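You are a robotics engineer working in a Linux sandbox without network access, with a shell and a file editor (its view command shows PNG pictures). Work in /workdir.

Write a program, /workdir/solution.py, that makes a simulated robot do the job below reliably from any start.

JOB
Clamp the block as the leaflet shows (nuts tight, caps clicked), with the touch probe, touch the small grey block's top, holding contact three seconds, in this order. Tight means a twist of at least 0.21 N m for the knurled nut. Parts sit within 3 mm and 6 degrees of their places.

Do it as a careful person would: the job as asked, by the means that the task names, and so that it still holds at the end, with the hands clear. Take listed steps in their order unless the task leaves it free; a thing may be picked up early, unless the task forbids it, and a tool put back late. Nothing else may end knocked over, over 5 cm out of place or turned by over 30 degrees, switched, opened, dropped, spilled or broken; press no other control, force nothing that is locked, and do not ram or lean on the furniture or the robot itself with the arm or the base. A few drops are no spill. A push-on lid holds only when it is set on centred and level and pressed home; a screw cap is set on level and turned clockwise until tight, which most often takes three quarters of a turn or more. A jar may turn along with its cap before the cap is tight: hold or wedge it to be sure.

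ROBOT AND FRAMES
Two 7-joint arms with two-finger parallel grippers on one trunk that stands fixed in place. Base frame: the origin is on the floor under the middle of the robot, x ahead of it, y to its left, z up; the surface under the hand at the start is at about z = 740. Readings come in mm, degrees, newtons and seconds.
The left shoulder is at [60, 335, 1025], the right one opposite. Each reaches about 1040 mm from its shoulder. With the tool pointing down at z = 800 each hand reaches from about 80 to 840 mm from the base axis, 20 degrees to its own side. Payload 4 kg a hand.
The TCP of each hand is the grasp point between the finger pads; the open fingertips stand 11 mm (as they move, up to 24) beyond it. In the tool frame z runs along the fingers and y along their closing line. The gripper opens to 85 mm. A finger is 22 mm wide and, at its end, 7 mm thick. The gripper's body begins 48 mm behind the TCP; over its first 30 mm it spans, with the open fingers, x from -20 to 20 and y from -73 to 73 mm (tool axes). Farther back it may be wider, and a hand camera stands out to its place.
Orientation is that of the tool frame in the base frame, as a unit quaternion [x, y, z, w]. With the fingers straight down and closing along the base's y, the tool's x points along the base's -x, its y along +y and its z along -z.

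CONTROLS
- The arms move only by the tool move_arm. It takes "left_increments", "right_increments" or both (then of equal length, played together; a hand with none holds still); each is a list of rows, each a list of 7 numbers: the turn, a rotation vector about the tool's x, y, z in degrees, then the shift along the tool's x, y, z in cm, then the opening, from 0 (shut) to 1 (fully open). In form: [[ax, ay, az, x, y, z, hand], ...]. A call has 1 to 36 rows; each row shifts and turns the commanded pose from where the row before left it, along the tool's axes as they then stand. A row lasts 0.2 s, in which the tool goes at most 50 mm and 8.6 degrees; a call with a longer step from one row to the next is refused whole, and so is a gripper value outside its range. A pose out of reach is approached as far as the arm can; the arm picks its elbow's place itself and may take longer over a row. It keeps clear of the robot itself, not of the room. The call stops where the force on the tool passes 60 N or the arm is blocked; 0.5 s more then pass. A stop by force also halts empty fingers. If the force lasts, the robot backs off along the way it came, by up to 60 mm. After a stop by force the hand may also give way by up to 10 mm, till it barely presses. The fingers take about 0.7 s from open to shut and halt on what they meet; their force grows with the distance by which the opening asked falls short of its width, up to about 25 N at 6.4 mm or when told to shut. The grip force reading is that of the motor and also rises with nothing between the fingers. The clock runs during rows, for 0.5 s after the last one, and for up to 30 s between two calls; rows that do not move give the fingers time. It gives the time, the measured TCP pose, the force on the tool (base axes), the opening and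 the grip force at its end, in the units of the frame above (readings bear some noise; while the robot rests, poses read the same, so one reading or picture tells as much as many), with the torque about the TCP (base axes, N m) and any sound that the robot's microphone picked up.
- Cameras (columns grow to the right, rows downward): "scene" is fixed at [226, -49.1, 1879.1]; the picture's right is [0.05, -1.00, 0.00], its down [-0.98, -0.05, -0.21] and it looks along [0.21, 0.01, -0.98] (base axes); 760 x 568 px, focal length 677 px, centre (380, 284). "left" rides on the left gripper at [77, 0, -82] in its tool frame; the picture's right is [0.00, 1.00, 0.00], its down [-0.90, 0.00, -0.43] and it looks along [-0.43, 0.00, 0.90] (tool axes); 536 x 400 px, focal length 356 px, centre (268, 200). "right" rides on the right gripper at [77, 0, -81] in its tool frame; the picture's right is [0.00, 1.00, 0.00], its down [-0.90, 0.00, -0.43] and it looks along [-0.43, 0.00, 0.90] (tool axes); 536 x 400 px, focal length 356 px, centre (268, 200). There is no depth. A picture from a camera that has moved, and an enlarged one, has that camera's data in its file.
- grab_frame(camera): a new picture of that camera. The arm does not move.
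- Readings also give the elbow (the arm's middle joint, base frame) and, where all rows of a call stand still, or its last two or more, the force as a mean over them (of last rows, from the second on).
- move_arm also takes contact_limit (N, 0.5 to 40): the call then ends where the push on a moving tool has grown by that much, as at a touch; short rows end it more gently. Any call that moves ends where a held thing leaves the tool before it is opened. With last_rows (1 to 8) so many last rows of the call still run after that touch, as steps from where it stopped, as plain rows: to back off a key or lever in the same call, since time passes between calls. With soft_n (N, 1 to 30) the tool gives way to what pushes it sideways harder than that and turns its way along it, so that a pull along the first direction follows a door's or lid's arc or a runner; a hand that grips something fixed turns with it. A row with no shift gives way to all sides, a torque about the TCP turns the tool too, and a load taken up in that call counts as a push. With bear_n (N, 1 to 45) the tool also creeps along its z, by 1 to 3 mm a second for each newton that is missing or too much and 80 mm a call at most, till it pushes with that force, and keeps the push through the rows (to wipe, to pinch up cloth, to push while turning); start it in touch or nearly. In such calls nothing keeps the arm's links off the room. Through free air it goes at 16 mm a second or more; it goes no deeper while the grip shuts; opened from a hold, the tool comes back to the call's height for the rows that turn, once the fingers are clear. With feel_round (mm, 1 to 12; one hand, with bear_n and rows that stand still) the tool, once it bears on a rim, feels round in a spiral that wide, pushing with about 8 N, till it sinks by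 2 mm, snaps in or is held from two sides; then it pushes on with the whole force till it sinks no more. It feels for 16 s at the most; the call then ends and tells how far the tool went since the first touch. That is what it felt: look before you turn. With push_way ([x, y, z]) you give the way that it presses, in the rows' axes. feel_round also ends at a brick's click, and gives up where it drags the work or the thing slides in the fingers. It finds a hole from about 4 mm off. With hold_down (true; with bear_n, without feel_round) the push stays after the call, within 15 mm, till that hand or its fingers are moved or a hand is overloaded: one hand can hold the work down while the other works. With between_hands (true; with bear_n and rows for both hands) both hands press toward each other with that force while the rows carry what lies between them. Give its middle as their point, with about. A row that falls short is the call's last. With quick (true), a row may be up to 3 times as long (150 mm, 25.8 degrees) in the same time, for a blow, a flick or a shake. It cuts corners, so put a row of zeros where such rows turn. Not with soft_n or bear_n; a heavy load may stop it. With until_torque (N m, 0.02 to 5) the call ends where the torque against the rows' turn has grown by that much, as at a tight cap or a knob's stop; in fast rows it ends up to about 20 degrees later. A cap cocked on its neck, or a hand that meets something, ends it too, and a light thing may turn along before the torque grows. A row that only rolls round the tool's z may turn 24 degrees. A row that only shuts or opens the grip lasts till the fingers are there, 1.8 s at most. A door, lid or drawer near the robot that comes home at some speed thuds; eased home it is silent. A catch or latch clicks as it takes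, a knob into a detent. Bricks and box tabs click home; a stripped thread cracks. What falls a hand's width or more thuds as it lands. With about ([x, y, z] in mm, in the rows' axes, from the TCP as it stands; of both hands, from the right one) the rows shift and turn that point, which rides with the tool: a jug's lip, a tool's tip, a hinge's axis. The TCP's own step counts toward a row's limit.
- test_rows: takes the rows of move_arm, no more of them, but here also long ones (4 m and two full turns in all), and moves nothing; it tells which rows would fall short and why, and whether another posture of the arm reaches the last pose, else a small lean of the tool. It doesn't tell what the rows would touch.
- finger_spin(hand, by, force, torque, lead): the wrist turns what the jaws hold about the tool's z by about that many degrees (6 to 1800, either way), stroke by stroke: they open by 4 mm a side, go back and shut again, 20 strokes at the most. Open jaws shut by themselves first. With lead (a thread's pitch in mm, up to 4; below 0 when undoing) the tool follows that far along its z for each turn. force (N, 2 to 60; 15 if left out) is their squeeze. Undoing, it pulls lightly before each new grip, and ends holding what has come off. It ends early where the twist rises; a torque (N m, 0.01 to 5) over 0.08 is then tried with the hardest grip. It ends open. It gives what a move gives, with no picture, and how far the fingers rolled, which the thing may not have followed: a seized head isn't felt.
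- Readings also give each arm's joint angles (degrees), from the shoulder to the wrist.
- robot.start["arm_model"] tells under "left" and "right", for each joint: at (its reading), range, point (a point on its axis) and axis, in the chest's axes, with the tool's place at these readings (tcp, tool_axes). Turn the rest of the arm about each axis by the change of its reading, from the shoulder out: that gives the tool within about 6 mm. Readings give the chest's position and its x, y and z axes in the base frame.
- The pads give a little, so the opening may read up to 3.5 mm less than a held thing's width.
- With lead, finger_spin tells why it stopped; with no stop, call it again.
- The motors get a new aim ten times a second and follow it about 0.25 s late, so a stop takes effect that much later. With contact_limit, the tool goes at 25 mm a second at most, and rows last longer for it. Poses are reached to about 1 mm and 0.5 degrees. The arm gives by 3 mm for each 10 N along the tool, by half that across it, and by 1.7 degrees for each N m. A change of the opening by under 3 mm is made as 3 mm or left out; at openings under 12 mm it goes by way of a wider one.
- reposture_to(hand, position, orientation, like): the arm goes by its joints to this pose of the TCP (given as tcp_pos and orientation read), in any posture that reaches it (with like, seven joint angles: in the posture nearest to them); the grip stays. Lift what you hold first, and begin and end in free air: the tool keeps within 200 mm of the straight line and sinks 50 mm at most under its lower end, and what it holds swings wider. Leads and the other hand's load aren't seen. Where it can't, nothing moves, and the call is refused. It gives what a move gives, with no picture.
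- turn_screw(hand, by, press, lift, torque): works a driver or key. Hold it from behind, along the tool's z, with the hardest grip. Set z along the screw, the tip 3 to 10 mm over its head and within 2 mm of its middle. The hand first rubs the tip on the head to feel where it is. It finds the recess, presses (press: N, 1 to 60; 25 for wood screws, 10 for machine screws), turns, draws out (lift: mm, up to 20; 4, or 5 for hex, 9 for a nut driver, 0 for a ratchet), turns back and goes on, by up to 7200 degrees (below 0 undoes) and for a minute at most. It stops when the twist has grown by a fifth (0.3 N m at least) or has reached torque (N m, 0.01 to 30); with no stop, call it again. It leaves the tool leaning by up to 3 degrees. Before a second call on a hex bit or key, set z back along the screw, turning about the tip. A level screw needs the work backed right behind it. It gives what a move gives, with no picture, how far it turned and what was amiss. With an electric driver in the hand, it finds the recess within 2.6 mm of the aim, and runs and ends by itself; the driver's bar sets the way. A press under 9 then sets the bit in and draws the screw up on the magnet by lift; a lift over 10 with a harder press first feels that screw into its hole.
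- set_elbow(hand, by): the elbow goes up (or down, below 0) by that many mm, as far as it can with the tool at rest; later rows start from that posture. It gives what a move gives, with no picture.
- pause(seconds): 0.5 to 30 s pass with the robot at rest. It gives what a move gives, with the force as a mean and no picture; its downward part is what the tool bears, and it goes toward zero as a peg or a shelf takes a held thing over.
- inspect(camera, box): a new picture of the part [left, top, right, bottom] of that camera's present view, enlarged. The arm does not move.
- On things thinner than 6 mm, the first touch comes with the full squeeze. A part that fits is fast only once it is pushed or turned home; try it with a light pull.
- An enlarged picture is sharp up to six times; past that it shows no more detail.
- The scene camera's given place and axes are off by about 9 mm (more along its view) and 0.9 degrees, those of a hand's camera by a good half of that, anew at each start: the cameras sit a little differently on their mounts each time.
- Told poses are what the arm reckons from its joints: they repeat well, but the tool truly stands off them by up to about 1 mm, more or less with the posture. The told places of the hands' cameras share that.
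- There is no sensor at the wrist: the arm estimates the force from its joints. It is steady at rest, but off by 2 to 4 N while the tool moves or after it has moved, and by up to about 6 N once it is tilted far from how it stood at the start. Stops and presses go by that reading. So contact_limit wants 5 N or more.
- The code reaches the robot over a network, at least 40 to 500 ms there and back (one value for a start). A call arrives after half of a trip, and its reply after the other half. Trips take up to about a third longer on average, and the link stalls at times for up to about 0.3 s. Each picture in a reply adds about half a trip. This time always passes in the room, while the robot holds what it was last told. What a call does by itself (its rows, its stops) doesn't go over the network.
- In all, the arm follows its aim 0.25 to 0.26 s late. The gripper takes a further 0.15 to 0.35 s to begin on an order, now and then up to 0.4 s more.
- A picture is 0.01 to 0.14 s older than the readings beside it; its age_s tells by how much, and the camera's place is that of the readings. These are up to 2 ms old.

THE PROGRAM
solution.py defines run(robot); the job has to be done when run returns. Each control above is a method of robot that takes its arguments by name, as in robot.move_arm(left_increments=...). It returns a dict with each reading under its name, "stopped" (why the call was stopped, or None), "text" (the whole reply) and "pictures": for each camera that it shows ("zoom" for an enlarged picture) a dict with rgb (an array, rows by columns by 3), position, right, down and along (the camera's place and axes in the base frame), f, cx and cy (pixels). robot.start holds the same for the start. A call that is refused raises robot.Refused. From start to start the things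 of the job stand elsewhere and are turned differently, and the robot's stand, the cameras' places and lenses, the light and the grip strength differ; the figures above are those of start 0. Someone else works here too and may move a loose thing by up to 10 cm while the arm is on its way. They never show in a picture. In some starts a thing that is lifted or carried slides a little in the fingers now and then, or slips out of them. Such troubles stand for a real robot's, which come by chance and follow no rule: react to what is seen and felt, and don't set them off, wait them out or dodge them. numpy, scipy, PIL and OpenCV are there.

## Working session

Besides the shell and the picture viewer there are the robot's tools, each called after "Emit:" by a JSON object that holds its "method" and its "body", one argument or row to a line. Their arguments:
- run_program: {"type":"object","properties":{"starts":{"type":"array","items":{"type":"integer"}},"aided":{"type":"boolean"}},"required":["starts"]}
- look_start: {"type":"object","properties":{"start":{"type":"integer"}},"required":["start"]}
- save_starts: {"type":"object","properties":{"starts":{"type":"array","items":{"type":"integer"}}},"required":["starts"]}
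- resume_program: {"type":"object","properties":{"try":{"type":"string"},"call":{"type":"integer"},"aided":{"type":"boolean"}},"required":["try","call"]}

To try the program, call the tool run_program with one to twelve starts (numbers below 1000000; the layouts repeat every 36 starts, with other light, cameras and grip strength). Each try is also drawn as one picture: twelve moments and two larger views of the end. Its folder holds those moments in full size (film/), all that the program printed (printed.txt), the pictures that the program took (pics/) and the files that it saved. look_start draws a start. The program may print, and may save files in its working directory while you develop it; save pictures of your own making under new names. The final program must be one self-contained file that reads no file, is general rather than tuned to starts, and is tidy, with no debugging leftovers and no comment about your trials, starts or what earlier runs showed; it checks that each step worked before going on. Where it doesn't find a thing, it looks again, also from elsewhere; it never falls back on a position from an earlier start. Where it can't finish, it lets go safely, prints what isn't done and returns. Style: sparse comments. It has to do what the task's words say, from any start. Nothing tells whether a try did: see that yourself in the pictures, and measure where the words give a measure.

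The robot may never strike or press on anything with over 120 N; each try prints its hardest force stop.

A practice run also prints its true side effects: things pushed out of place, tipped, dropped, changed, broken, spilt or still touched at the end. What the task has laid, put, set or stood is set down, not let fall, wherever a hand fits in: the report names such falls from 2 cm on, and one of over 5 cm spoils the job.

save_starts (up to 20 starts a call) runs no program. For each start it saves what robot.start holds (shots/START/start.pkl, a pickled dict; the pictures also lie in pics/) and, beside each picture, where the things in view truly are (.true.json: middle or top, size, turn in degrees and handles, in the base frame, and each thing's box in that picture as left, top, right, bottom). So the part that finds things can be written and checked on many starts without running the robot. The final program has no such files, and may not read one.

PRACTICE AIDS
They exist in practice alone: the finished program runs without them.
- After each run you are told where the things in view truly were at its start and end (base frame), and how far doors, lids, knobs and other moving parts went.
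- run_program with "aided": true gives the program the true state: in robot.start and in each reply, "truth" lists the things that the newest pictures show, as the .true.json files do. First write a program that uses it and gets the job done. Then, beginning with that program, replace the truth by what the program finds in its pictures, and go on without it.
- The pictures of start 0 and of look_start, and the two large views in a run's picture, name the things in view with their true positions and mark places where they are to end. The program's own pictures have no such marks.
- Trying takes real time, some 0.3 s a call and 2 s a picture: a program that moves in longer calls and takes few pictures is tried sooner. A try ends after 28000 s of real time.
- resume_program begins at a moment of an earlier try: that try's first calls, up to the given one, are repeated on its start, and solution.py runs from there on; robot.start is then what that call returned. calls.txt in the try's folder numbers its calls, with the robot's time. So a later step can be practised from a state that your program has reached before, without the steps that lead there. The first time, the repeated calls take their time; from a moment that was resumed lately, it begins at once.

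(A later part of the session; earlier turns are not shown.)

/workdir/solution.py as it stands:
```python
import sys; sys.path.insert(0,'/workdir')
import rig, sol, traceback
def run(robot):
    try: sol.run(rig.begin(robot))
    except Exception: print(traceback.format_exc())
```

Emit:
{"method": "run_program", "body": {
  "starts": [572,663,676,689,702,715,728]
}}

```text
start 572: the program ran to its end; ended at 3342 s after 1751 calls; force stops 0; side effects: fx nut0 on the floor; picture: runs/031_start572/film.png
truly, at the start (base frame, mm): locating pin middle [538.0, 170.0, 760.0], turned 102.0 degrees; locating pin middle [665.0, -40.0, 763.0], turned -159.0 degrees; locating pin middle [470.0, 22.0, 760.0], turned -88.0 degrees; locating pin middle [690.0, 363.0, 760.0], turned -62.0 degrees; copper chill plate middle [535.0, -188.0, 755.0], turned -90.0 degrees; small grey block middle [718.0, -116.0, 771.0], turned -90.0 degrees; heel post middle [696.0, 155.0, 753.0], turned 39.0 degrees; brass bush middle [434.0, 33.0, 746.0], turned -156.0 degrees; small strap clamp middle [718.0, -229.0, 746.0], turned 143.0 degrees; thick washer middle [614.0, 201.0, 767.0], turned 90.0 degrees; heel post middle [721.0, 223.0, 753.0], turned 149.0 degrees; brass bush middle [482.0, 263.0, 746.0], turned 87.0 degrees; small strap clamp middle [397.0, -224.0, 746.0], turned 127.0 degrees; thick washer middle [614.0, 247.0, 767.0], turned 90.0 degrees; knurled nut middle [561.0, 172.0, 756.0], turned 33.0 degrees; spatter cap middle [427.0, 306.0, 748.0], turned 13.0 degrees
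truly, at the end (base frame, mm): locating pin middle [560.0, -5.0, 763.0], turned 57.0 degrees; locating pin middle [630.0, 65.0, 763.0], turned -145.0 degrees; locating pin middle [560.0, 65.0, 763.0], turned -105.0 degrees; copper chill plate middle [596.0, 30.0, 761.0], turned -90.0 degrees; small grey block middle [595.0, 29.0, 795.0], turned -90.0 degrees; heel post middle [595.0, -75.0, 756.0], turned -21.0 degrees; small strap clamp middle [595.0, 107.0, 776.0], turned 90.0 degrees; thick washer middle [595.0, 100.0, 784.0], turned 63.0 degrees; heel post middle [595.0, 135.0, 756.0], turned 104.0 degrees; brass bush middle [595.0, 100.0, 764.0], turned 109.0 degrees; small strap clamp middle [595.0, -47.0, 776.0], turned -90.0 degrees; thick washer middle [595.0, -40.0, 784.0], turned 62.0 degrees; spatter cap middle [427.0, 306.0, 748.0], turned 13.0 degrees; knurled nut middle [595.0, 100.0, 794.0], turned -56.0 degrees; spatter cap middle [719.0, 322.0, 748.0], turned -24.0 degrees; touch probe middle [437.0, -66.0, 753.0], turned 161.0 degrees

start 663: the program ran to its end; ended at 1445 s after 733 calls; force stops 0; side effects: none; picture: runs/031_start663/film.png
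truly, at the start (base frame, mm): locating pin middle [420.0, 12.0, 748.0], turned -91.0 degrees; locating pin middle [447.0, 193.0, 760.0], turned 120.0 degrees; locating pin middle [289.0, 293.0, 760.0], turned -107.0 degrees; locating pin middle [700.0, 309.0, 760.0], turned 14.0 degrees; copper chill plate middle [487.0, -138.0, 755.0], turned -87.0 degrees; small grey block middle [666.0, 59.0, 771.0], turned 91.0 degrees; heel post middle [439.0, 401.0, 753.0], turned -66.0 degrees; brass bush middle [662.0, 319.0, 746.0], turned -120.0 degrees; small strap clamp middle [351.0, 121.0, 746.0], turned -134.0 degrees; thick washer middle [564.0, 251.0, 767.0], turned 90.0 degrees; heel post middle [402.0, 148.0, 753.0], turned 105.0 degrees; brass bush middle [484.0, 371.0, 764.0], turned 174.0 degrees; small strap clamp middle [700.0, -157.0, 746.0], turned 20.0 degrees; thick washer middle [564.0, 297.0, 767.0], turned 90.0 degrees; knurled nut middle [513.0, 305.0, 766.0], turned -58.0 degrees; spatter cap middle [592.0, 51.0, 766.0], turned 15.0 degrees
truly, at the end (base frame, mm): locating pin middle [510.0, 45.0, 763.0], turned 79.0 degrees; locating pin middle [580.0, 45.0, 763.0], turned 90.0 degrees; locating pin middle [510.0, 115.0, 763.0], turned -137.0 degrees; locating pin middle [580.0, 115.0, 763.0], turned -15.0 degrees; copper chill plate middle [545.0, 80.0, 761.0], turned -90.0 degrees; small grey block middle [545.0, 80.0, 795.0], turned 90.0 degrees; heel post middle [545.0, 185.0, 756.0], turned -126.0 degrees; small strap clamp middle [545.0, 157.0, 776.0], turned 90.0 degrees; thick washer middle [545.0, 10.0, 784.0], turned 61.0 degrees; heel post middle [545.0, -25.0, 756.0], turned -61.0 degrees; brass bush middle [545.0, 10.0, 764.0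], turned 145.0 degrees; small strap clamp middle [546.0, 3.0, 776.0], turned -90.0 degrees; thick washer middle [545.0, 150.0, 784.0], turned 91.0 degrees; knurled nut middle [545.0, 10.0, 793.0], turned 159.0 degrees; spatter cap middle [545.0, 150.0, 815.0], turned 93.0 degrees; knurled nut middle [545.0, 150.0, 793.0], turned 177.0 degrees

start 676: the program ran to its end; ended at 1772 s after 769 calls; force stops 0; side effects: none; picture: runs/031_start676/film.png
truly, at the start (base frame, mm): locating pin middle [537.0, -46.0, 760.0], turned -86.0 degrees; locating pin middle [459.0, 154.0, 760.0], turned 51.0 degrees; locating pin middle [506.0, 20.0, 760.0], turned 129.0 degrees; locating pin middle [522.0, 103.0, 748.0], turned 92.0 degrees; copper chill plate middle [585.0, -238.0, 755.0], turned -90.0 degrees; small grey block middle [699.0, -349.0, 773.0], turned 85.0 degrees; heel post middle [762.0, 24.0, 753.0], turned 90.0 degrees; brass bush middle [705.0, 372.0, 746.0], turned -89.0 degrees; small strap clamp middle [449.0, -134.0, 746.0], turned -172.0 degrees; thick washer middle [664.0, 151.0, 767.0], turned 90.0 degrees; heel post middle [800.0, 66.0, 753.0], turned -140.0 degrees; brass bush middle [578.0, 191.0, 764.0], turned -171.0 degrees; small strap clamp middle [484.0, -265.0, 746.0], turned -139.0 degrees; thick washer middle [664.0, 197.0, 767.0], turned 90.0 degrees; knurled nut middle [673.0, -54.0, 766.0], turned -56.0 degrees; spatter cap middle [651.0, -102.0, 766.0], turned -166.0 degrees
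truly, at the end (base frame, mm): locating pin middle [680.0, -54.0, 763.0], turned -86.0 degrees; locating pin middle [610.0, 15.0, 763.0], turned 36.0 degrees; locating pin middle [680.0, 15.0, 763.0], turned 129.0 degrees; locating pin middle [610.0, -55.0, 763.0], turned -43.0 degrees; copper chill plate middle [645.0, -20.0, 761.0], turned -90.0 degrees; small grey block middle [646.0, -20.0, 795.0], turned 90.0 degrees; heel post middle [645.0, 85.0, 756.0], turned 60.0 degrees; small strap clamp middle [645.0, 57.0, 776.0], turned 90.0 degrees; thick washer middle [645.0, 50.0, 784.0], turned 62.0 degrees; small strap clamp middle [645.0, -96.0, 776.0], turned -90.0 degrees; thick washer middle [645.0, -90.0, 784.0], turned 81.0 degrees; knurled nut middle [645.0, 50.0, 794.0], turned -107.0 degrees; spatter cap middle [645.0, 50.0, 815.0], turned -44.0 degrees; knurled nut middle [645.0, -90.0, 794.0], turned -159.0 degrees; spatter cap middle [645.0, -90.0, 815.0], turned -59.0 degrees; touch probe middle [864.0, -344.0, 753.0], turned -13.0 degrees

start 689: the program ran to its end; ended at 1277 s after 631 calls; force stops 0; side effects: none; picture: runs/031_start689/film.png
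truly, at the start (base frame, mm): locating pin middle [366.0, 348.0, 760.0], turned -43.0 degrees; locating pin middle [671.0, 317.0, 760.0], turned -31.0 degrees; locating pin middle [408.0, 254.0, 760.0], turned -85.0 degrees; locating pin middle [713.0, 215.0, 760.0], turned 48.0 degrees; copper chill plate middle [535.0, -238.0, 755.0], turned -90.0 degrees; small grey block middle [464.0, -292.0, 771.0], turned -94.0 degrees; heel post middle [767.0, 253.0, 753.0], turned 165.0 degrees; brass bush middle [663.0, 183.0, 764.0], turned -37.0 degrees; small strap clamp middle [391.0, -59.0, 746.0], turned -157.0 degrees; thick washer middle [614.0, 151.0, 767.0], turned 90.0 degrees; heel post middle [474.0, 141.0, 753.0], turned -177.0 degrees; brass bush middle [473.0, 47.0, 746.0], turned -36.0 degrees; small strap clamp middle [763.0, -318.0, 746.0], turned 7.0 degrees; thick washer middle [614.0, 197.0, 767.0], turned 90.0 degrees; knurled nut middle [621.0, 33.0, 766.0], turned 136.0 degrees; spatter cap middle [534.0, 363.0, 748.0], turned -83.0 degrees
truly, at the end (base frame, mm): locating pin middle [560.0, -55.0, 763.0], turned 3.0 degrees; locating pin middle [630.0, 15.0, 763.0], turned -62.0 degrees; locating pin middle [560.0, 15.0, 763.0], turned -115.0 degrees; locating pin middle [630.0, -55.0, 763.0], turned 18.0 degrees; copper chill plate middle [595.0, -20.0, 761.0], turned -90.0 degrees; small grey block middle [595.0, -21.0, 795.0], turned -90.0 degrees; heel post middle [595.0, -125.0, 756.0], turned 75.0 degrees; brass bush middle [595.0, 50.0, 764.0], turned -52.0 degrees; small strap clamp middle [595.0, 57.0, 776.0], turned 90.0 degrees; thick washer middle [595.0, -90.0, 784.0], turned 63.0 degrees; heel post middle [595.0, 85.0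, 756.0], turned 153.0 degrees; brass bush middle [595.0, -90.0, 764.0], turned -50.0 degrees; small strap clamp middle [595.0, -97.0, 776.0], turned -91.0 degrees; thick washer middle [595.0, 50.0, 784.0], turned 63.0 degrees; knurled nut middle [595.0, 50.0, 794.0], turned 74.0 degrees; spatter cap middle [595.0, -90.0, 815.0], turned -6.0 degrees

start 702: the program ran to its end; ended at 1400 s after 622 calls; force stops 0; side effects: none; picture: runs/031_start702/film.png
truly, at the start (base frame, mm): locating pin middle [468.0, 154.0, 748.0], turned 92.0 degrees; locating pin middle [498.0, 462.0, 760.0], turned 47.0 degrees; locating pin middle [372.0, 166.0, 760.0], turned 142.0 degrees; locating pin middle [679.0, 222.0, 757.0], turned 36.0 degrees; copper chill plate middle [535.0, -138.0, 755.0], turned -90.0 degrees; small grey block middle [666.0, -113.0, 778.0], turned -69.0 degrees; heel post middle [704.0, 65.0, 753.0], turned -22.0 degrees; brass bush middle [558.0, 367.0, 764.0], turned -129.0 degrees; small strap clamp middle [463.0, -20.0, 746.0], turned -139.0 degrees; thick washer middle [614.0, 251.0, 767.0], turned 90.0 degrees; heel post middle [737.0, 172.0, 753.0], turned -10.0 degrees; brass bush middle [662.0, 296.0, 764.0], turned 139.0 degrees; small strap clamp middle [796.0, -112.0, 746.0], turned 170.0 degrees; thick washer middle [614.0, 297.0, 767.0], turned 90.0 degrees; knurled nut middle [585.0, 102.0, 766.0], turned 76.0 degrees; spatter cap middle [725.0, 397.0, 748.0], turned -137.0 degrees
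truly, at the end (base frame, mm): locating pin middle [560.0, 45.0, 763.0], turned 161.0 degrees; locating pin middle [630.0, 115.0, 763.0], turned 17.0 degrees; locating pin middle [630.0, 45.0, 763.0], turned 126.0 degrees; locating pin middle [560.0, 115.0, 763.0], turned 74.0 degrees; copper chill plate middle [595.0, 81.0, 761.0], turned -90.0 degrees; small grey block middle [596.0, 81.0, 795.0], turned -90.0 degrees; heel post middle [595.0, -25.0, 756.0], turned -97.0 degrees; brass bush middle [595.0, 10.0, 764.0], turned 112.0 degrees; small strap clamp middle [596.0, 157.0, 776.0], turned 90.0 degrees; thick washer middle [595.0, 10.0, 784.0], turned 62.0 degrees; heel post middle [595.0, 185.0, 756.0], turned -55.0 degrees; small strap clamp middle [595.0, 3.0, 776.0], turned -91.0 degrees; thick washer middle [595.0, 150.0, 784.0], turned 90.0 degrees; knurled nut middle [595.0, 150.0, 794.0], turned 56.0 degrees; spatter cap middle [595.0, 10.0, 815.0], turned -168.0 degrees; knurled nut middle [595.0, 10.0, 794.0], turned 68.0 degrees

start 715: the program ran to its end; ended at 1171 s after 597 calls; force stops 0; side effects: none; picture: runs/031_start715/film.png
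truly, at the start (base frame, mm): locating pin middle [532.0, -13.0, 756.0], turned 174.0 degrees; locating pin middle [408.0, 304.0, 760.0], turned 126.0 degrees; locating pin middle [560.0, 60.0, 763.0], turned -15.0 degrees; locating pin middle [396.0, 266.0, 760.0], turned -38.0 degrees; copper chill plate middle [535.0, -88.0, 755.0], turned -90.0 degrees; small grey block middle [723.0, -186.0, 771.0], turned 179.0 degrees; heel post middle [461.0, 281.0, 753.0], turned 173.0 degrees; brass bush middle [463.0, 518.0, 746.0], turned 25.0 degrees; small strap clamp middle [414.0, 55.0, 746.0], turned -161.0 degrees; thick washer middle [614.0, 301.0, 767.0], turned 90.0 degrees; heel post middle [705.0, 268.0, 748.0], turned 99.0 degrees; brass bush middle [706.0, 404.0, 746.0], turned -17.0 degrees; small strap clamp middle [710.0, -94.0, 746.0], turned -80.0 degrees; thick washer middle [614.0, 347.0, 767.0], turned 90.0 degrees; knurled nut middle [715.0, 311.0, 748.0], turned -33.0 degrees; spatter cap middle [628.0, 385.0, 766.0], turned 172.0 degrees
truly, at the end (base frame, mm): locating pin middle [560.0, 95.0, 763.0], turned -75.0 degrees; locating pin middle [630.0, 95.0, 763.0], turned 81.0 degrees; locating pin middle [630.0, 165.0, 763.0], turned 0.0 degrees; locating pin middle [560.0, 165.0, 763.0], turned -68.0 degrees; copper chill plate middle [594.0, 130.0, 761.0], turned -90.0 degrees; small grey block middle [596.0, 131.0, 795.0], turned -90.0 degrees; heel post middle [595.0, 235.0, 756.0], turned 128.0 degrees; small strap clamp middle [595.0, 207.0, 776.0], turned 90.0 degrees; thick washer middle [595.0, 60.0, 784.0], turned 45.0 degrees; heel post middle [595.0, 25.0, 756.0], turned 72.0 degrees; brass bush middle [595.0, 60.0, 764.0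], turned -47.0 degrees; small strap clamp middle [595.0, 53.0, 776.0], turned -90.0 degrees; thick washer middle [595.0, 200.0, 784.0], turned 90.0 degrees; knurled nut middle [595.0, 60.0, 794.0], turned -128.0 degrees; spatter cap middle [595.0, 60.0, 815.0], turned 156.0 degrees; knurled nut middle [595.0, 200.0, 794.0], turned -115.0 degrees

start 728: the program ran to its end; ended at 1648 s after 793 calls; force stops 0; side effects: none; picture: runs/031_start728/film.png
truly, at the start (base frame, mm): locating pin middle [786.0, 286.0, 760.0], turned 150.0 degrees; locating pin middle [535.0, -98.0, 760.0], turned -97.0 degrees; locating pin middle [748.0, 146.0, 760.0], turned -65.0 degrees; locating pin middle [367.0, 263.0, 760.0], turned -115.0 degrees; copper chill plate middle [595.0, -239.0, 755.0], turned -90.0 degrees; small grey block middle [728.0, -206.0, 771.0], turned 92.0 degrees; heel post middle [806.0, -20.0, 753.0], turned -128.0 degrees; brass bush middle [583.0, 338.0, 746.0], turned 149.0 degrees; small strap clamp middle [774.0, -167.0, 746.0], turned 82.0 degrees; thick washer middle [664.0, 151.0, 767.0], turned 90.0 degrees; heel post middle [586.0, 121.0, 751.0], turned 90.0 degrees; brass bush middle [625.0, 135.0, 764.0], turned 135.0 degrees; small strap clamp middle [390.0, -46.0, 746.0], turned 17.0 degrees; thick washer middle [664.0, 197.0, 767.0], turned 90.0 degrees; knurled nut middle [717.0, 40.0, 766.0], turned 4.0 degrees; spatter cap middle [501.0, 56.0, 748.0], turned 168.0 degrees
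truly, at the end (base frame, mm): locating pin middle [610.0, -55.0, 763.0], turned -82.0 degrees; locating pin middle [680.0, -55.0, 763.0], turned -110.0 degrees; locating pin middle [610.0, 15.0, 763.0], turned 170.0 degrees; copper chill plate middle [646.0, -20.0, 761.0], turned -90.0 degrees; small grey block middle [645.0, -20.0, 795.0], turned 90.0 degrees; heel post middle [645.0, 85.0, 756.0], turned -172.0 degrees; small strap clamp middle [645.0, -96.0, 776.0], turned -90.0 degrees; thick washer middle [645.0, 50.0, 784.0], turned 62.0 degrees; small strap clamp middle [645.0, 57.0, 776.0], turned 90.0 degrees; thick washer middle [645.0, -90.0, 784.0], turned 61.0 degrees; knurled nut middle [645.0, 50.0, 793.0], turned -123.0 degrees; spatter cap middle [645.0, -90.0, 815.0], turned 155.0 degrees; knurled nut middle [645.0, -90.0, 794.0], turned -137.0 degrees; spatter cap middle [645.0, 50.0, 815.0], turned 142.0 degrees; touch probe middle [489.0, -138.0, 756.0], turned 123.0 degrees; yellow hose middle [512.0, -459.0, 744.0]
```

```bash
cd /workdir && cp final.py solution.py; ./sm 031; grep -vE " built |plate error| feed | stroke | sight | down | shut " runs/031_start572/log.txt | cut -c1-250 | awk '$1>250' | head -120
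```

```text
== runs/031_start572 held 0 snap 0 tight 0 thud 1
176 286/284/41 MISHAP brass bush: slipped out of the hand  
590 1101/1048/113 MISHAP knurled nut: slipped out of the hand  
672 1262/1199/155 MISHAP knurled nut: slipped out of the hand  
894 1687/1625/311 MISHAP knurled nut: not found  
1041 1963/1925/414 MISHAP knurled nut: not found  
1180 2228/2200/509 MISHAP knurled nut: not found  
1324 2513/2482/607 MISHAP knurled nut: not found  
1463 2776/2786/706 MISHAP knurled nut: not found  
1603 3056/3100/810 MISHAP knurled nut: not found  
1749 3335/3416/920 MISHAP knurled nut: not found  
Not done: 1 x knurled nut, 2 x spatter cap, the touch with the probe (knurled nut: not found)
== runs/031_start663 held 1 snap 2 tight 0 thud 0
94 174/200/42 MISHAP spatter cap: not where it was  
626 1279/1136/90 off track left (np.float64(6.34542452133382), np.float64(0.3437735572930879)) ["left joints allow a turn about the tool's z of: [220.0, -220.0]", 'chest 
== runs/031_start676 held 1 snap 2 tight 0 thud 0
87 198/191/34 MISHAP spatter cap: the fingers did not close on it  
658 1551/1262/91 off track left (np.float64(7.271193808711613), np.float64(0.23418917920388632)) ["left joints allow a turn about the tool's z of: [210.0, -200.0]", 'ches
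681 1594/1292/92 off track right (np.float64(9.13426747950156), np.float64(0.40046027554823965)) ["right joints allow a turn about the tool's z of: [90.0, -260.0]", 'ches
== runs/031_start689 held 1 snap 2 tight 0 thud 0
512 1081/1018/62 MISHAP spatter cap: not where it was  
549 1149/1074/72 off track right (np.float64(6.424767576159374), np.float64(0.34710244465185397)) ["right joints allow a turn about the tool's z of: [210.0, -160.0]", 'ch
587 1209/1119/74 off track right (np.float64(6.832292514748314), np.float64(0.33808543516864764)) ["right joints allow a turn about the tool's z of: [260.0, -160.0]", 'ch
== runs/031_start702 held 1 snap 2 tight 0 thud 0
202 416/395/82 MISHAP brass bush: the fingers met something  
547 1278/1141/100 off track left (np.float64(7.1675505555067245), np.float64(0.3800561165999643)) ["left joints allow a turn about the tool's z of: [180.0, -200.0]", 'che
569 1311/1167/101 off track left (np.float64(7.080243061161802), np.float64(0.3211217858065702)) ["left joints allow a turn about the tool's z of: [150.0, -250.0]", 'ches
578 1327/1178/102 MISHAP touch probe: not where it was  
== runs/031_start715 held 1 snap 2 tight 0 thud 0
530 1079/994/68 off track left (np.float64(6.6482575852192), np.float64(0.31400583470123555)) ["left joints allow a turn about the tool's z of: [190.0, -230.0]", 'chest p
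552 1107/1018/69 off track left (np.float64(6.1364599908793735), np.float64(0.441617677046242)) ["left joints allow a turn about the tool's z of: [160.0, -250.0]", 'chest
== runs/031_start728 held 1 snap 2 tight 0 thud 1
103 218/248/55 MISHAP touch probe: not where it was  
655 1431/1290/104 off track left (np.float64(6.623456495549811), np.float64(0.49753799547736305)) ["left joints allow a turn about the tool's z of: [160.0, -250.0]", 'che
669 1454/1305/106 MISHAP spatter cap: the fingers did not close on it  
749 1577/1398/113 off track right (np.float64(7.67987773002594), np.float64(0.24056570875357247)) ["right joints allow a turn about the tool's z of: [330.0, -110.0]", 'ch
Setback: brass bush: slipped out of the hand
258 432/425/72 load 0.69 0.69 [ 0.49 -0.02 -0.03] [-0.   -0.15 -0.  ] 18.0 [n026]
269 445/439/73 examine [400.29  40.67 748.8 ] <bush [399.9, 39.7, 748.8] t89 h0 m0.72> [35, 36, 36] [n027]
269 445/458/92 hop 40.0 right grip 59 c1.8 <bush [399.9, 39.7, 748.8] t89 h0 m0.72> (c3.1 yaw0 tilt29 open29 rise0.9) -> <bush [400.3, 40.7, 745.7] t0 h0 m1.00> (c10.5 yaw-59 tilt59 open29 rise3.2) 
279 482/485/92 load 0.71 0.71 [-0.3  -0.23 -0.15] [-0.   -0.19 -0.01] 18.0 [n029]
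290 499/498/93 examine [400.29  40.67 745.7 ] <bush [400.8, 40.7, 745.8] t0 h112 m0.80> [36, 36, 36] [n030]
290 499/498/94 hop 12.6 right grip 0 c0.6 <bush [400.8, 40.7, 745.8] t0 h112 m0.80> (c0.0 yaw45 tilt0 open29 rise0.0) -> <bush [595.3, -38.7, 763.7] t0 h0 m1.00> (c2.0 yaw29 tilt0 open25 rise0.0) 
300 513/509/94 load 0.67 0.67 [ 0.87  0.19 -0.22] [ 0.   -0.11  0.  ] 17.6 [n032]
310 527/523/94 confirm <bush [595.3, -38.2, 763.3] t0 h18 m0.64> [-0.01  0.43 -0.38] True [n033]
310 527/523/95 == checkpoint 310 
310 527/524/95 hop 12.3 right grip 0 c0.0 <plate [535.2, -186.7, 755.0] t0 h89 m0.85> (c1.2 yaw89 tilt0 open63 rise0.0) -> <plate [595.3, 31.3, 761.0] t0 h90 m1.00> (c1.1 yaw90 tilt0 open63 rise0.0) 
320 540/537/95 load 0.69 0.69 [ 0.09 -0.23 -0.19] [ 0.01  0.   -0.03] 51.8 [n035]
330 552/552/95 confirm <plate [595.7, 31.3, 760.0] t0 h89 m0.73> [ 0.39 -0.07 -0.96] True [n036]
330 552/552/95 == checkpoint 330 
330 552/553/96 hop 10.6 right grip 0 c0.0 <block [718.1, -115.0, 771.0] t0 h89 m0.41> (c0.4 yaw89 tilt0 open31 rise0.0) -> <block [595.3, 31.3, 795.0] t0 h90 m1.00> (c0.2 yaw90 tilt0 open31 rise0.0) 
340 565/566/96 load 0.3 0.41 [-0.19  0.33  6.51] [-0.08 -0.24  0.06] 20.2 [n038]
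347 574/576/96 load 0.43 0.43 [ 0.58 -0.04 -0.16] [0.01 0.65 0.  ] 20.2 [n039]
352 592/597/97 felt [-3.58 -1.1   6.27] [ 3.1  0.6 -5. ] ['chest position: [0.2, 0.1, 1024.8]', 'chest axes: [[1.0, 0.0, -0.0001], [0.0, 1.0, 0.0], [0.0001, 0.0, 1.0]]', 'stopped in row 5 (right hand): it sank and bears again, or is held from two sid
356 596/601/97 load 0.34 0.46 [0.12 0.22 5.18] [-0.05 -0.89  0.05] 20.2 [n040]
365 606/611/97 confirm <block [594.9, 31.4, 795.2] t0 h90 m0.41> [-0.36  0.05  0.16] True [n041]
365 606/611/97 == checkpoint 365 
366 607/613/99 hop 13.0 left grip 0 c0.9 <post [721.0, 223.8, 753.4] t0 h-142 m0.76> (c0.0 yaw-14 tilt0 open30 rise0.0) -> <post [595.2, 136.3, 756.4] t0 h0 m1.00> (c0.1 yaw-59 tilt0 open30 rise0.0) 
377 626/626/99 load 0.59 0.59 [-0.2   0.01 -0.01] [ 0.04 -0.23  0.  ] 18.7 [n043]
387 637/635/99 confirm <post [595.1, 136.1, 755.5] t0 h-142 m0.76> [-0.1  -0.25 -0.83] True [n044]
387 637/635/99 == checkpoint 387 
387 637/636/100 hop 12.1 left grip 0 c1.7 <post [695.7, 155.5, 753.4] t0 h-111 m0.77> (c0.3 yaw-14 tilt0 open30 rise0.0) -> <post [595.3, -73.7, 756.4] t0 h0 m1.00> (c0.1 yaw-75 tilt0 open30 rise0.0) 
397 652/648/101 load 0.51 0.51 [-0.02 -0.12  0.06] [ 0.02 -0.25  0.  ] 18.7 [n046]
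407 664/656/101 confirm <post [595.3, -73.9, 756.3] t0 h-140 m0.75> [-0.07 -0.27 -0.06] True [n047]
407 664/656/101 == checkpoint 407 
407 664/657/101 hop 13.8 right grip 0 c0.0 <clamp [717.8, -227.6, 746.0] t0 h-37 m0.75> (c0.1 yaw-37 tilt0 open33 rise0.0) -> <clamp [595.3, 108.3, 775.9] t0 h-89 m1.00> (c1.6 yaw-89 tilt0 open33 rise0.0) 
418 682/672/102 load 0.67 0.67 [-0.64 -0.06  0.23] [-0.01  0.23  0.01] 22.0 [n049]
428 696/684/102 confirm <clamp [595.6, 108.6, 775.8] t0 h-89 m0.73> [ 0.33  0.22 -0.08] True [n050]
428 696/684/102 == checkpoint 428 
428 696/684/102 hop 11.7 right grip 0 c0.0 <clamp [397.3, -222.3, 746.0] t0 h-53 m0.78> (c1.4 yaw-53 tilt0 open33 rise0.0) -> <clamp [595.3, -45.7, 775.9] t0 h90 m1.00> (c0.3 yaw90 tilt0 open33 rise0.0) 
438 712/699/103 load 0.67 0.67 [-0.31  0.14  0.17] [ 0.01  0.3  -0.06] 22.0 [n052]
448 725/711/103 confirm <clamp [595.5, -46.0, 775.3] t0 h90 m0.72> [ 0.16 -0.3  -0.64] True [n053]
448 725/711/103 == checkpoint 448 
448 725/712/104 hop 17.6 left grip 0 c0.0 <washer [614.3, 202.5, 767.1] t0 h83 m0.79> (c2.0 yaw-14 tilt0 open30 rise0.0) -> <washer [595.3, 101.3, 783.8] t0 h0 m1.00> (c3.6 yaw-45 tilt0 open34 rise3.6) 
459 742/728/104 load 0.65 0.65 [ 0.88  0.04 -0.16] [ 0.  -0.5 -0. ] 22.0 [n055]
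469 754/741/105 confirm <washer [595.3, 101.6, 783.7] t0 h-133 m0.66> [ 0.08  0.26 -0.09] True [n056]
469 754/741/105 == checkpoint 469 
469 754/741/105 hop 15.5 left grip 0 c0.0 <washer [614.0, 248.0, 767.1] t0 h81 m0.85> (c2.0 yaw-14 tilt0 open30 rise0.0) -> <washer [595.3, -38.7, 783.8] t0 h0 m1.00> (c3.5 yaw-45 tilt0 open34 rise3.6) 
479 766/754/105 load 0.71 0.71 [ 1.43 -0.03 -0.04] [-0.   -0.43 -0.  ] 22.0 [n058]
489 777/767/105 confirm <washer [595.1, -38.5, 783.9] t0 h-148 m0.71> [-0.19  0.12  0.12] True [n059]
489 777/767/105 == checkpoint 489 
493 783/774/107 strap <clamp [595.5, 108.3, 775.9] t0 h-89 m1.00> 0.05314218247225962 <clamp [595.3, 108.3, 775.9] t0 h-89 m0.62> [n060]
493 783/774/107 hop 10.3 left grip 0 c0.0 <nut [425.2, 163.3, 748.1] t0 h-169 m0.70> (c0.3 yaw-30 tilt0 open42 rise0.0) -> <nut [595.3, 101.3, 793.8] t0 h0 m1.00> (c0.0 yaw-30 tilt0 open42 rise0.0) 
503 797/789/107 load 0.74 0.74 [-0.52 -0.05  0.38] [ 0.    0.32 -0.  ] 28.8 [n062]
509 868/851/107 spin 2016.0 [-0.88 -0.09  3.71] 44.3 [-2.2  0.8 -1.1] None ['chest axes: [[1.0, 0.0, 0.0], [0.0, 1.0, 0.0], [0.0, 0.0, 1.0]]', 'fingers rolled: 900.0', 'strokes: 6'] 
511 929/898/107 spin 1116.0 [-0.68  0.51  1.31] 44.3 [-1.1  0.3  0.6] None ['chest axes: [[1.0, 0.0, 0.0], [0.0, 1.0, 0.0], [0.0, 0.0, 1.0]]', 'fingers rolled: 720.0', 'strokes: 5'] 
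513 972/937/107 spin 396.0 [-0.38  1.21  0.21] 44.3 [-0.4 -1.2 -1.2] None ['chest axes: [[1.0, 0.0, 0.0], [0.0, 1.0, 0.0], [0.0, 0.0, 1.0]]', 'fingers rolled: 396.0', 'strokes: 4'] 
543 1012/978/108 confirm <nut [595.2, 101.5, 793.2] t0 h89 m0.71> [-0.09  0.13 -0.57] True [n063]
543 1012/978/108 == checkpoint 543 
543 1012/980/110 hop 45.8 left grip 90 c1.9 <nut [560.9, 174.0, 756.7] t123 h94 m0.51> (c5.6 yaw94 tilt33 open37 rise0.8) -> <nut [395.3, 45.7, 755.2] t90 h-45 m1.00> (c0.0 yaw-45 tilt0 open42 rise0.0) 
553 1035/998/110 load 0.72 0.72 [-0.01 -0.09  0.19] [-0.   -0.5   0.01] 28.8 [n065]
564 1051/1011/111 examine [395.29  45.67 755.2 ] <nut [394.9, 45.9, 755.2] t89 h-44 m0.63> [36, 36, 35] [n066]
564 1051/1012/112 hop 30.2 right grip 45 c0.2 <nut [394.9, 45.9, 755.2] t89 h-44 m0.63> (c4.7 yaw135 tilt44 open42 rise0.0) -> <nut [395.3, 45.7, 748.0] t0 h0 m1.00> (c3.3 yaw105 tilt45 open42 rise0.0) 
574 1074/1029/112 load 0.61 0.61 [0.32 0.02 0.06] [ 0.   -0.22  0.  ] 28.8 [n068]
583 1090/1041/113 strap <clamp [595.5, -45.7, 775.9] t0 h90 m1.00> 0.40440538365902956 <clamp [595.3, -45.7, 775.9] t0 h90 m0.59> [n069]
583 1090/1041/113 hop 10.0 right grip 0 c0.0 <nut [395.3, 45.7, 748.0] t0 h16 m1.00> (c0.0 yaw44 tilt0 open42 rise0.0) -> <nut [595.3, -38.7, 793.8] t0 h0 m1.00> (c0.0 yaw29 tilt0 open42 rise0.0) 
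590 1101/1048/113 MISHAP knurled nut: slipped out of the hand  
Setback: knurled nut: slipped out of the hand
636 1160/1125/149 leads [] [(1.0, 'g pin', [352.0, 90.0, 754.0]), (0.51, 'g pin', [346.0, -369.0, 768.0]), (0.5, 'g pin', [628.0, -363.0, 747.0]), (0.45, 'g pin', [598.0, 45.0, 761.0]), (0.43, 'g pin', [607.0, 99.0, 768.0]), (0.43, 'g pin', [316.0, -
642 1196/1147/150 examine [352.29  90.34 754.  ] <nut [347.0, 92.1, 748.1] t179 h-32 m0.73> [35, 36, 36] [n072]
642 1196/1147/150 search [<probe [437.5, -64.2, 753.8] t90 h-109 m0.49>, <cap [719.2, 323.4, 748.1] t0 h-174 m0.62>, <cap [427.1, 307.0, 748.1] t0 h-37 m0.54>, <nut [347.0, 92.1, 748.1] t179 h-32 m0.73>] {} 
642 1196/1149/153 hop 51.2 right grip 119 c1.8 <nut [347.0, 92.1, 748.1] t179 h-32 m0.73> (c7.6 yaw149 tilt59 open42 rise0.0) -> <nut [395.3, 45.7, 755.2] t90 h-135 m1.00> (c1.4 yaw44 tilt29 open42 rise0.0) 
652 1222/1168/153 load 0.44 0.44 [0.63 0.21 0.47] [ 0.   -0.52  0.  ] 29.5 [n074]
663 1237/1181/154 examine [395.29  45.67 755.2 ] <nut [395.5, 46.4, 755.3] t89 h-135 m0.56> [36, 36, 37] [n075]
663 1237/1182/155 hop 30.3 left grip 45 c0.2 <nut [395.5, 46.4, 755.3] t89 h-135 m0.56> (c3.3 yaw-135 tilt44 open42 rise0.0) -> <nut [395.3, 45.7, 748.0] t0 h0 m1.00> (c4.8 yaw59 tilt45 open42 rise0.0) 
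672 1262/1199/155 MISHAP knurled nut: slipped out of the hand  
Setback: knurled nut: slipped out of the hand
673 1263/1200/155    >> heard: thud 
718 1322/1281/194 leads [] [(0.49, 'g pin', [628.0, -363.0, 747.0]), (0.47, 'g pin', [601.0, 18.0, 754.0]), (0.42, 'g pin', [601.0, 42.0, 754.0]), (0.35, 'g pin', [607.0, -351.0, 747.0]), (0.35, 'g pin', [346.0, -369.0, 782.0]), (0.34, 'g pin', [322.
724 1360/1299/197 examine [ 628.29 -362.66  747.  ] <nut [624.4, -307.7, 822.9] t41 h142 m0.01> [36, 36, 37] [n078]
730 1373/1311/200 examine [601.29  18.34 754.  ] <nut [612.8, 26.1, 760.9] t63 h-175 m0.14> [37, 36, 36] [n079]
736 1386/1323/203 examine [601.29  42.34 754.  ] <nut [601.3, 35.2, 786.9] t41 h-36 m0.21> [36, 37, 36] [n080]
742 1398/1335/205 examine [ 607.29 -350.66  747.  ] <pin [573.3, -390.7, 767.0] t48 h-77 m0.00> [36, 36, 36] [n081]
742 1398/1336/206 search [<probe [437.5, -64.2, 753.8] t90 h-109 m0.53>, <cap [719.2, 323.4, 748.1] t0 h-174 m0.61>, <cap [427.1, 307.0, 748.1] t0 h-37 m0.57>] {'knurled nut': 1} 
787 1460/1418/244 leads [] [(0.54, 'g pin', [628.0, -369.0, 747.0]), (0.5, 'g pin', [601.0, 15.0, 768.0]), (0.45, 'g pin', [607.0, 102.0, 775.0]), (0.38, 'g pin', [355.0, -369.0, 782.0]), (0.36, 'g pin', [592.0, -369.0, 782.0]), (0.36, 'g pin', [601.
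793 1499/1440/248 examine [607.29 102.34 775.  ] <nut [600.9, 125.0, 749.9] t57 h-179 m0.29> [35, 35, 36] [n083]
800 1513/1452/250 examine [ 628.29 -368.66  747.  ] <pin [601.3, -410.4, 789.6] t70 h-38 m-0.09> [35, 37, 36] [n084]
806 1524/1462/252 examine [ 355.29 -368.66  782.  ] <pin [320.4, -363.5, 745.4] t88 h177 m-0.14> [36, 36, 36] [n085]
812 1537/1473/255 examine [601.29  15.34 768.  ] <pin [557.9, -11.6, 787.1] t49 h-107 m0.31> [36, 36, 36] [n086]
818 1547/1482/258 examine [557.9  -11.55 787.15] <pin [560.1, -3.5, 780.0] t180 h20 m0.07> [36, 36, 36] [n087]
818 1547/1483/259 search [<probe [437.5, -64.2, 753.8] t90 h-109 m0.53>, <cap [719.2, 323.4, 748.1] t0 h-174 m0.63>, <cap [427.1, 307.0, 748.1] t0 h-37 m0.52>] {'knurled nut': 1} 
863 1608/1564/299 leads [] [(0.58, 'g pin', [601.0, 564.0, 747.0]), (0.57, 'g pin', [613.0, -477.0, 775.0]), (0.55, 'g pin', [622.0, -495.0, 747.0]), (0.53, 'g pin', [577.0, -477.0, 775.0]), (0.53, 'g pin', [577.0, -492.0, 754.0]), (0.52, 'g pin', [3
869 1647/1586/301 examine [601.29 564.34 747.  ] <nut [601.3, 555.6, 753.6] t180 h8 m0.09> [36, 35, 35] [n089]
876 1660/1598/303 examine [ 613.29 -476.66  775.  ] <pin [618.0, -496.1, 745.2] t87 h178 m0.19> [36, 36, 36] [n090]
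882 1670/1607/306 examine [ 622.29 -494.66  747.  ] <pin [616.0, -496.4, 744.9] t89 h178 m0.23> [36, 36, 36] [n091]
888 1678/1616/308 examine [ 577.29 -476.66  775.  ] <pin [618.4, -494.9, 748.9] t93 h-177 m0.43> [36, 36, 37] [n092]
894 1687/1625/310 examine [ 618.35 -494.87  748.9 ] <pin [616.1, -496.4, 745.2] t89 h179 m0.20> [36, 36, 36] [n093]
894 1687/1625/311 search [<probe [437.5, -64.2, 753.8] t90 h-109 m0.54>, <cap [719.2, 323.4, 748.1] t0 h-174 m0.62>, <cap [427.1, 307.0, 748.1] t0 h-37 m0.56>] {'knurled nut': 1} 
894 1687/1625/311 MISHAP knurled nut: not found  
Setback: knurled nut: not found
939 1748/1709/350 leads [] [(0.45, 'g pin', [601.0, 18.0, 761.0]), (0.37, 'g pin', [598.0, 42.0, 761.0]), (0.32, 'g pin', [349.0, -369.0, 782.0]), (0.3, 'g pin', [628.0, -363.0, 747.0]), (0.28, 'g pin', [610.0, 90.0, 768.0]), (0.26, 'g pin', [523.0, 
946 1788/1732/352 examine [ 523.29 -335.66  754.  ] <nut [508.9, -371.8, 786.2] t117 h-84 m0.13> [36, 36, 36] [n095]
952 1797/1743/354 examine [ 265.29 -332.66  747.  ] <pin [304.8, -324.2, 783.6] t20 h150 m-0.12> [36, 37, 36] [n096]
958 1808/1757/358 examine [610.29 -32.66 768.  ] <nut [598.4, -51.2, 758.8] t132 h0 m0.37> [36, 36, 36] [n097]
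964 1819/1769/362 examine [598.29  42.34 761.  ] <nut [595.4, 40.3, 772.6] t38 h-112 m0.19> [36, 36, 18] [n098]
964 1819/1770/363 search [<probe [437.5, -64.2, 753.8] t90 h-109 m0.55>, <cap [719.2, 323.4, 748.1] t0 h-174 m0.62>, <cap [427.1, 307.0, 748.1] t0 h-37 m0.57>] {'knurled nut': 1} 
1009 1880/1863/402 leads [] [(0.59, 'g pin', [601.0, 558.0, 761.0]), (0.54, 'g pin', [577.0, -489.0, 761.0]), (0.51, 'g pin', [364.0, -477.0, 775.0]), (0.51, 'g pin', [373.0, -468.0, 789.0]), (0.5, 'g pin', [343.0, -492.0, 747.0]), (0.5, 'g pin', [10
1016 1921/1884/404 examine [ 364.29 -476.66  775.  ] <nut [372.9, -508.6, 757.0] t77 h66 m0.19> [36, 18, 36] [n100]
1022 1931/1893/406 examine [ 373.29 -467.66  789.  ] <pin [354.3, -501.4, 749.9] t78 h-22 m0.12> [36, 36, 36] [n101]
1028 1940/1904/409 examine [ 343.29 -491.66  747.  ] <pin [305.4, -495.5, 745.9] t88 h0 m0.33> [36, 36, 36] [n102]
1034 1948/1913/411 examine [ 305.42 -495.45  745.95] <pin [319.1, -495.4, 745.1] t82 h179 m0.16> [36, 36, 36] [n103]
1041 1963/1924/413 examine [1033.29  210.34  789.  ] <nut [1053.0, 172.0, 748.1] t0 h-176 m0.15> [35, 35, 35] [n104]
1041 1963/1925/414 search [<probe [437.5, -64.2, 753.8] t90 h-109 m0.50>, <cap [719.2, 323.4, 748.1] t0 h-174 m0.59>, <cap [427.1, 307.0, 748.1] t0 h-37 m0.53>] {'knurled nut': 1} 
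1041 1963/1925/414 MISHAP knurled nut: not found  
Setback: knurled nut: not found
1086 2025/2009/454 leads [] [(0.47, 'g pin', [628.0, -363.0, 747.0]), (0.46, 'g pin', [601.0, 15.0, 754.0]), (0.43, 'g pin', [343.0, -369.0, 768.0]), (0.39, 'g pin', [601.0, 42.0, 754.0]), (0.39, 'g pin', [322.0, -354.0, 747.0]), (0.37, 'g pin', [607
1092 2064/2030/456 examine [ 322.29 -353.66  747.  ] <nut [354.8, -390.8, 783.8] t121 h-90 m0.00> [36, 36, 36] [n106]
1098 2073/2039/459 examine [ 343.29 -344.66  782.  ] <pin [305.2, -363.6, 748.0] t90 h1 m-0.12> [36, 36, 36] [n107]
1104 2083/2048/461 examine [ 343.29 -368.66  768.  ] <nut [380.1, -413.6, 791.2] t48 h76 m0.04> [36, 35, 36] [n108]
1110 2093/2058/464 examine [ 583.29 -356.66  754.  ] <pin [543.3, -336.7, 786.0] t0 h0 m0.00> [36, 36, 36] [n109]
1110 2093/2058/464 search [<probe [437.5, -64.2, 753.8] t90 h-109 m0.53>, <cap [719.2, 323.4, 748.1] t0 h-174 m0.62>, <cap [427.1, 307.0, 748.1] t0 h-37 m0.56>] {'knurled nut': 1} 
1155 2154/2142/499 leads [] [(0.6, 'g pin', [601.0, 558.0, 761.0]), (0.6, 'g pin', [616.0, -489.0, 761.0]), (0.6, 'g pin', [598.0, 567.0, 747.0]), (0.58, 'g pin', [340.0, -474.0, 789.0]), (0.55, 'g pin', [616.0, -549.0, 747.0]), (0.54, 'g pin', [598.
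1162 2194/2168/501 examine [ 616.29 -548.66  747.  ] <nut [619.6, -553.0, 744.9] t33 h39 m0.08> [36, 36, 36] [n111]
1168 2202/2177/503 examine [ 622.29 -527.66  782.  ] <nut [610.4, -494.7, 739.7] t72 h88 m0.20> [36, 36, 36] [n112]
1174 2215/2188/506 examine [ 643.29 -548.66  747.  ] <nut [633.2, -552.6, 745.7] t33 h-94 m0.07> [36, 36, 36] [n113]
1180 2228/2199/508 examine [ 481.29 -491.66  747.  ] <nut [453.9, -510.1, 750.7] t55 h98 m0.11> [36, 36, 37] [n114]
```

```bash
cd /workdir && ls && wc -l src/*.py && cmp final.py solution.py && echo same && grep -B12 -A6 thud runs/031_start728/log.txt | cut -c1-220
```

```text
__pycache__
bak
base.py
build.py
crop.py
data.py
dev.py
devsol.py
e1.py
ed.py
endsheet.py
final.py
final_before.py
last.py
lg
lint.py
mk.py
o1.txt
o2.txt
pics
pics.py
proof.py
res.py
rig.py
runs
shots
sm
sol.py
solution.py
src
start0
t1.py
t10.py
t11.py
t12.py
t13.py
t14.py
t15.py
t16.py
t17.py
t18.py
t19.py
t2.py
t20.py
t21.py
t22.py
t23.py
t24.py
t25.py
t26.py
t27.py
t28.py
t3.py
t30.py
t31.py
t32.py
t33.py
t34.py
t35.py
t36.py
t4.py
t40.py
t41.py
t42.py
t43.py
t44.py
t45.py
t46.py
t47.py
t48.py
t5.py
t6.py
t7.py
t8.py
t9.py
tidy1.py
tile.py
v
   102 src/a_geom.py
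   189 src/b_shapes.py
   201 src/c_view.py
    53 src/c_zrelief.py
   113 src/d_plate.py
   248 src/e_fit.py
    37 src/g_hand.py
   209 src/h_arm.py
   330 src/i_bench.py
   284 src/j_plan.py
   237 src/k_scout.py
   236 src/l_hands.py
   329 src/m_job.py
  2568 total
same
317 564/557/81 load 0.73 0.73 [-0.31  0.18  0.21] [-0.01  0.05 -0.  ] 52.1 [n035]
318 564/558/81 built [(' pin', -0.11), (' pin', -0.42), (' pin', -0.14), (' pin', -0.37), ('bush', 0.62), ('bush', -0.56)] 
318 564/558/81 plate error [0.15 0.04 0.3 ] 
320 569/561/81 feed None [ 0.37 -0.63 21.54] [ 0.9  0.7 -2.8] 
321 571/563/81 feed None [ 0.37 -0.53  2.54] [ 1.2  1.  -3.3] 
322 573/564/81 feed None [ 0.87 -0.53 -0.26] [ 1.   0.3 -1.7] 
327 578/569/81 confirm <plate [646.3, -20.9, 760.3] t0 h89 m0.73> [ 0.48 -0.24 -0.67] True [n036]
327 578/569/81 == checkpoint 327 
327 578/569/81 hop 10.3 right grip 0 c0.0 <block [445.8, -195.3, 771.0] t0 h0 m0.35> (c0.0 yaw0 tilt0 open31 rise0.0) -> <block [645.8, -20.7, 795.0] t0 h90 m1.00> (c0.3 yaw90 tilt0 open31 rise0.0) 
329 582/572/82 sight <block [445.8, -195.3, 771.0] t0 h0 m0.51> [-0.05  0.01 -0.  ] [n037]
331 586/574/82 down None [ 1.21 -0.09  0.16] [1.1 0.3 0.3] 
332 587/575/82 shut 20.1 20 [1.21 0.11 0.26] [1.7 0.5 0.4] 
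334 590/578/82    >> heard: thud 
337 594/582/82 load 0.49 0.49 [ 0.39 -0.15 -0.08] [ 0.03  0.19 -0.07] 20.1 [n038]
338 594/583/82 built [(' pin', 0.23), (' pin', 0.29), (' pin', 0.08), (' pin', 0.35), ('bush', 0.65), ('bush', -0.64), ('late', -0.29)] 
338 594/583/82 plate error [0.21 0.45 0.21] 
340 598/587/82 feed None [-0.01  0.13 16.07] [ 0.7  0.7 -6.1] 
341 601/589/82 feed None [ 0.19 -0.57  4.37] [ 1.3  0.4 -5. ] 
342 603/590/82 feed None [ 0.19 -0.47  0.27] [ 1.3  0.5 -4. ] 
```

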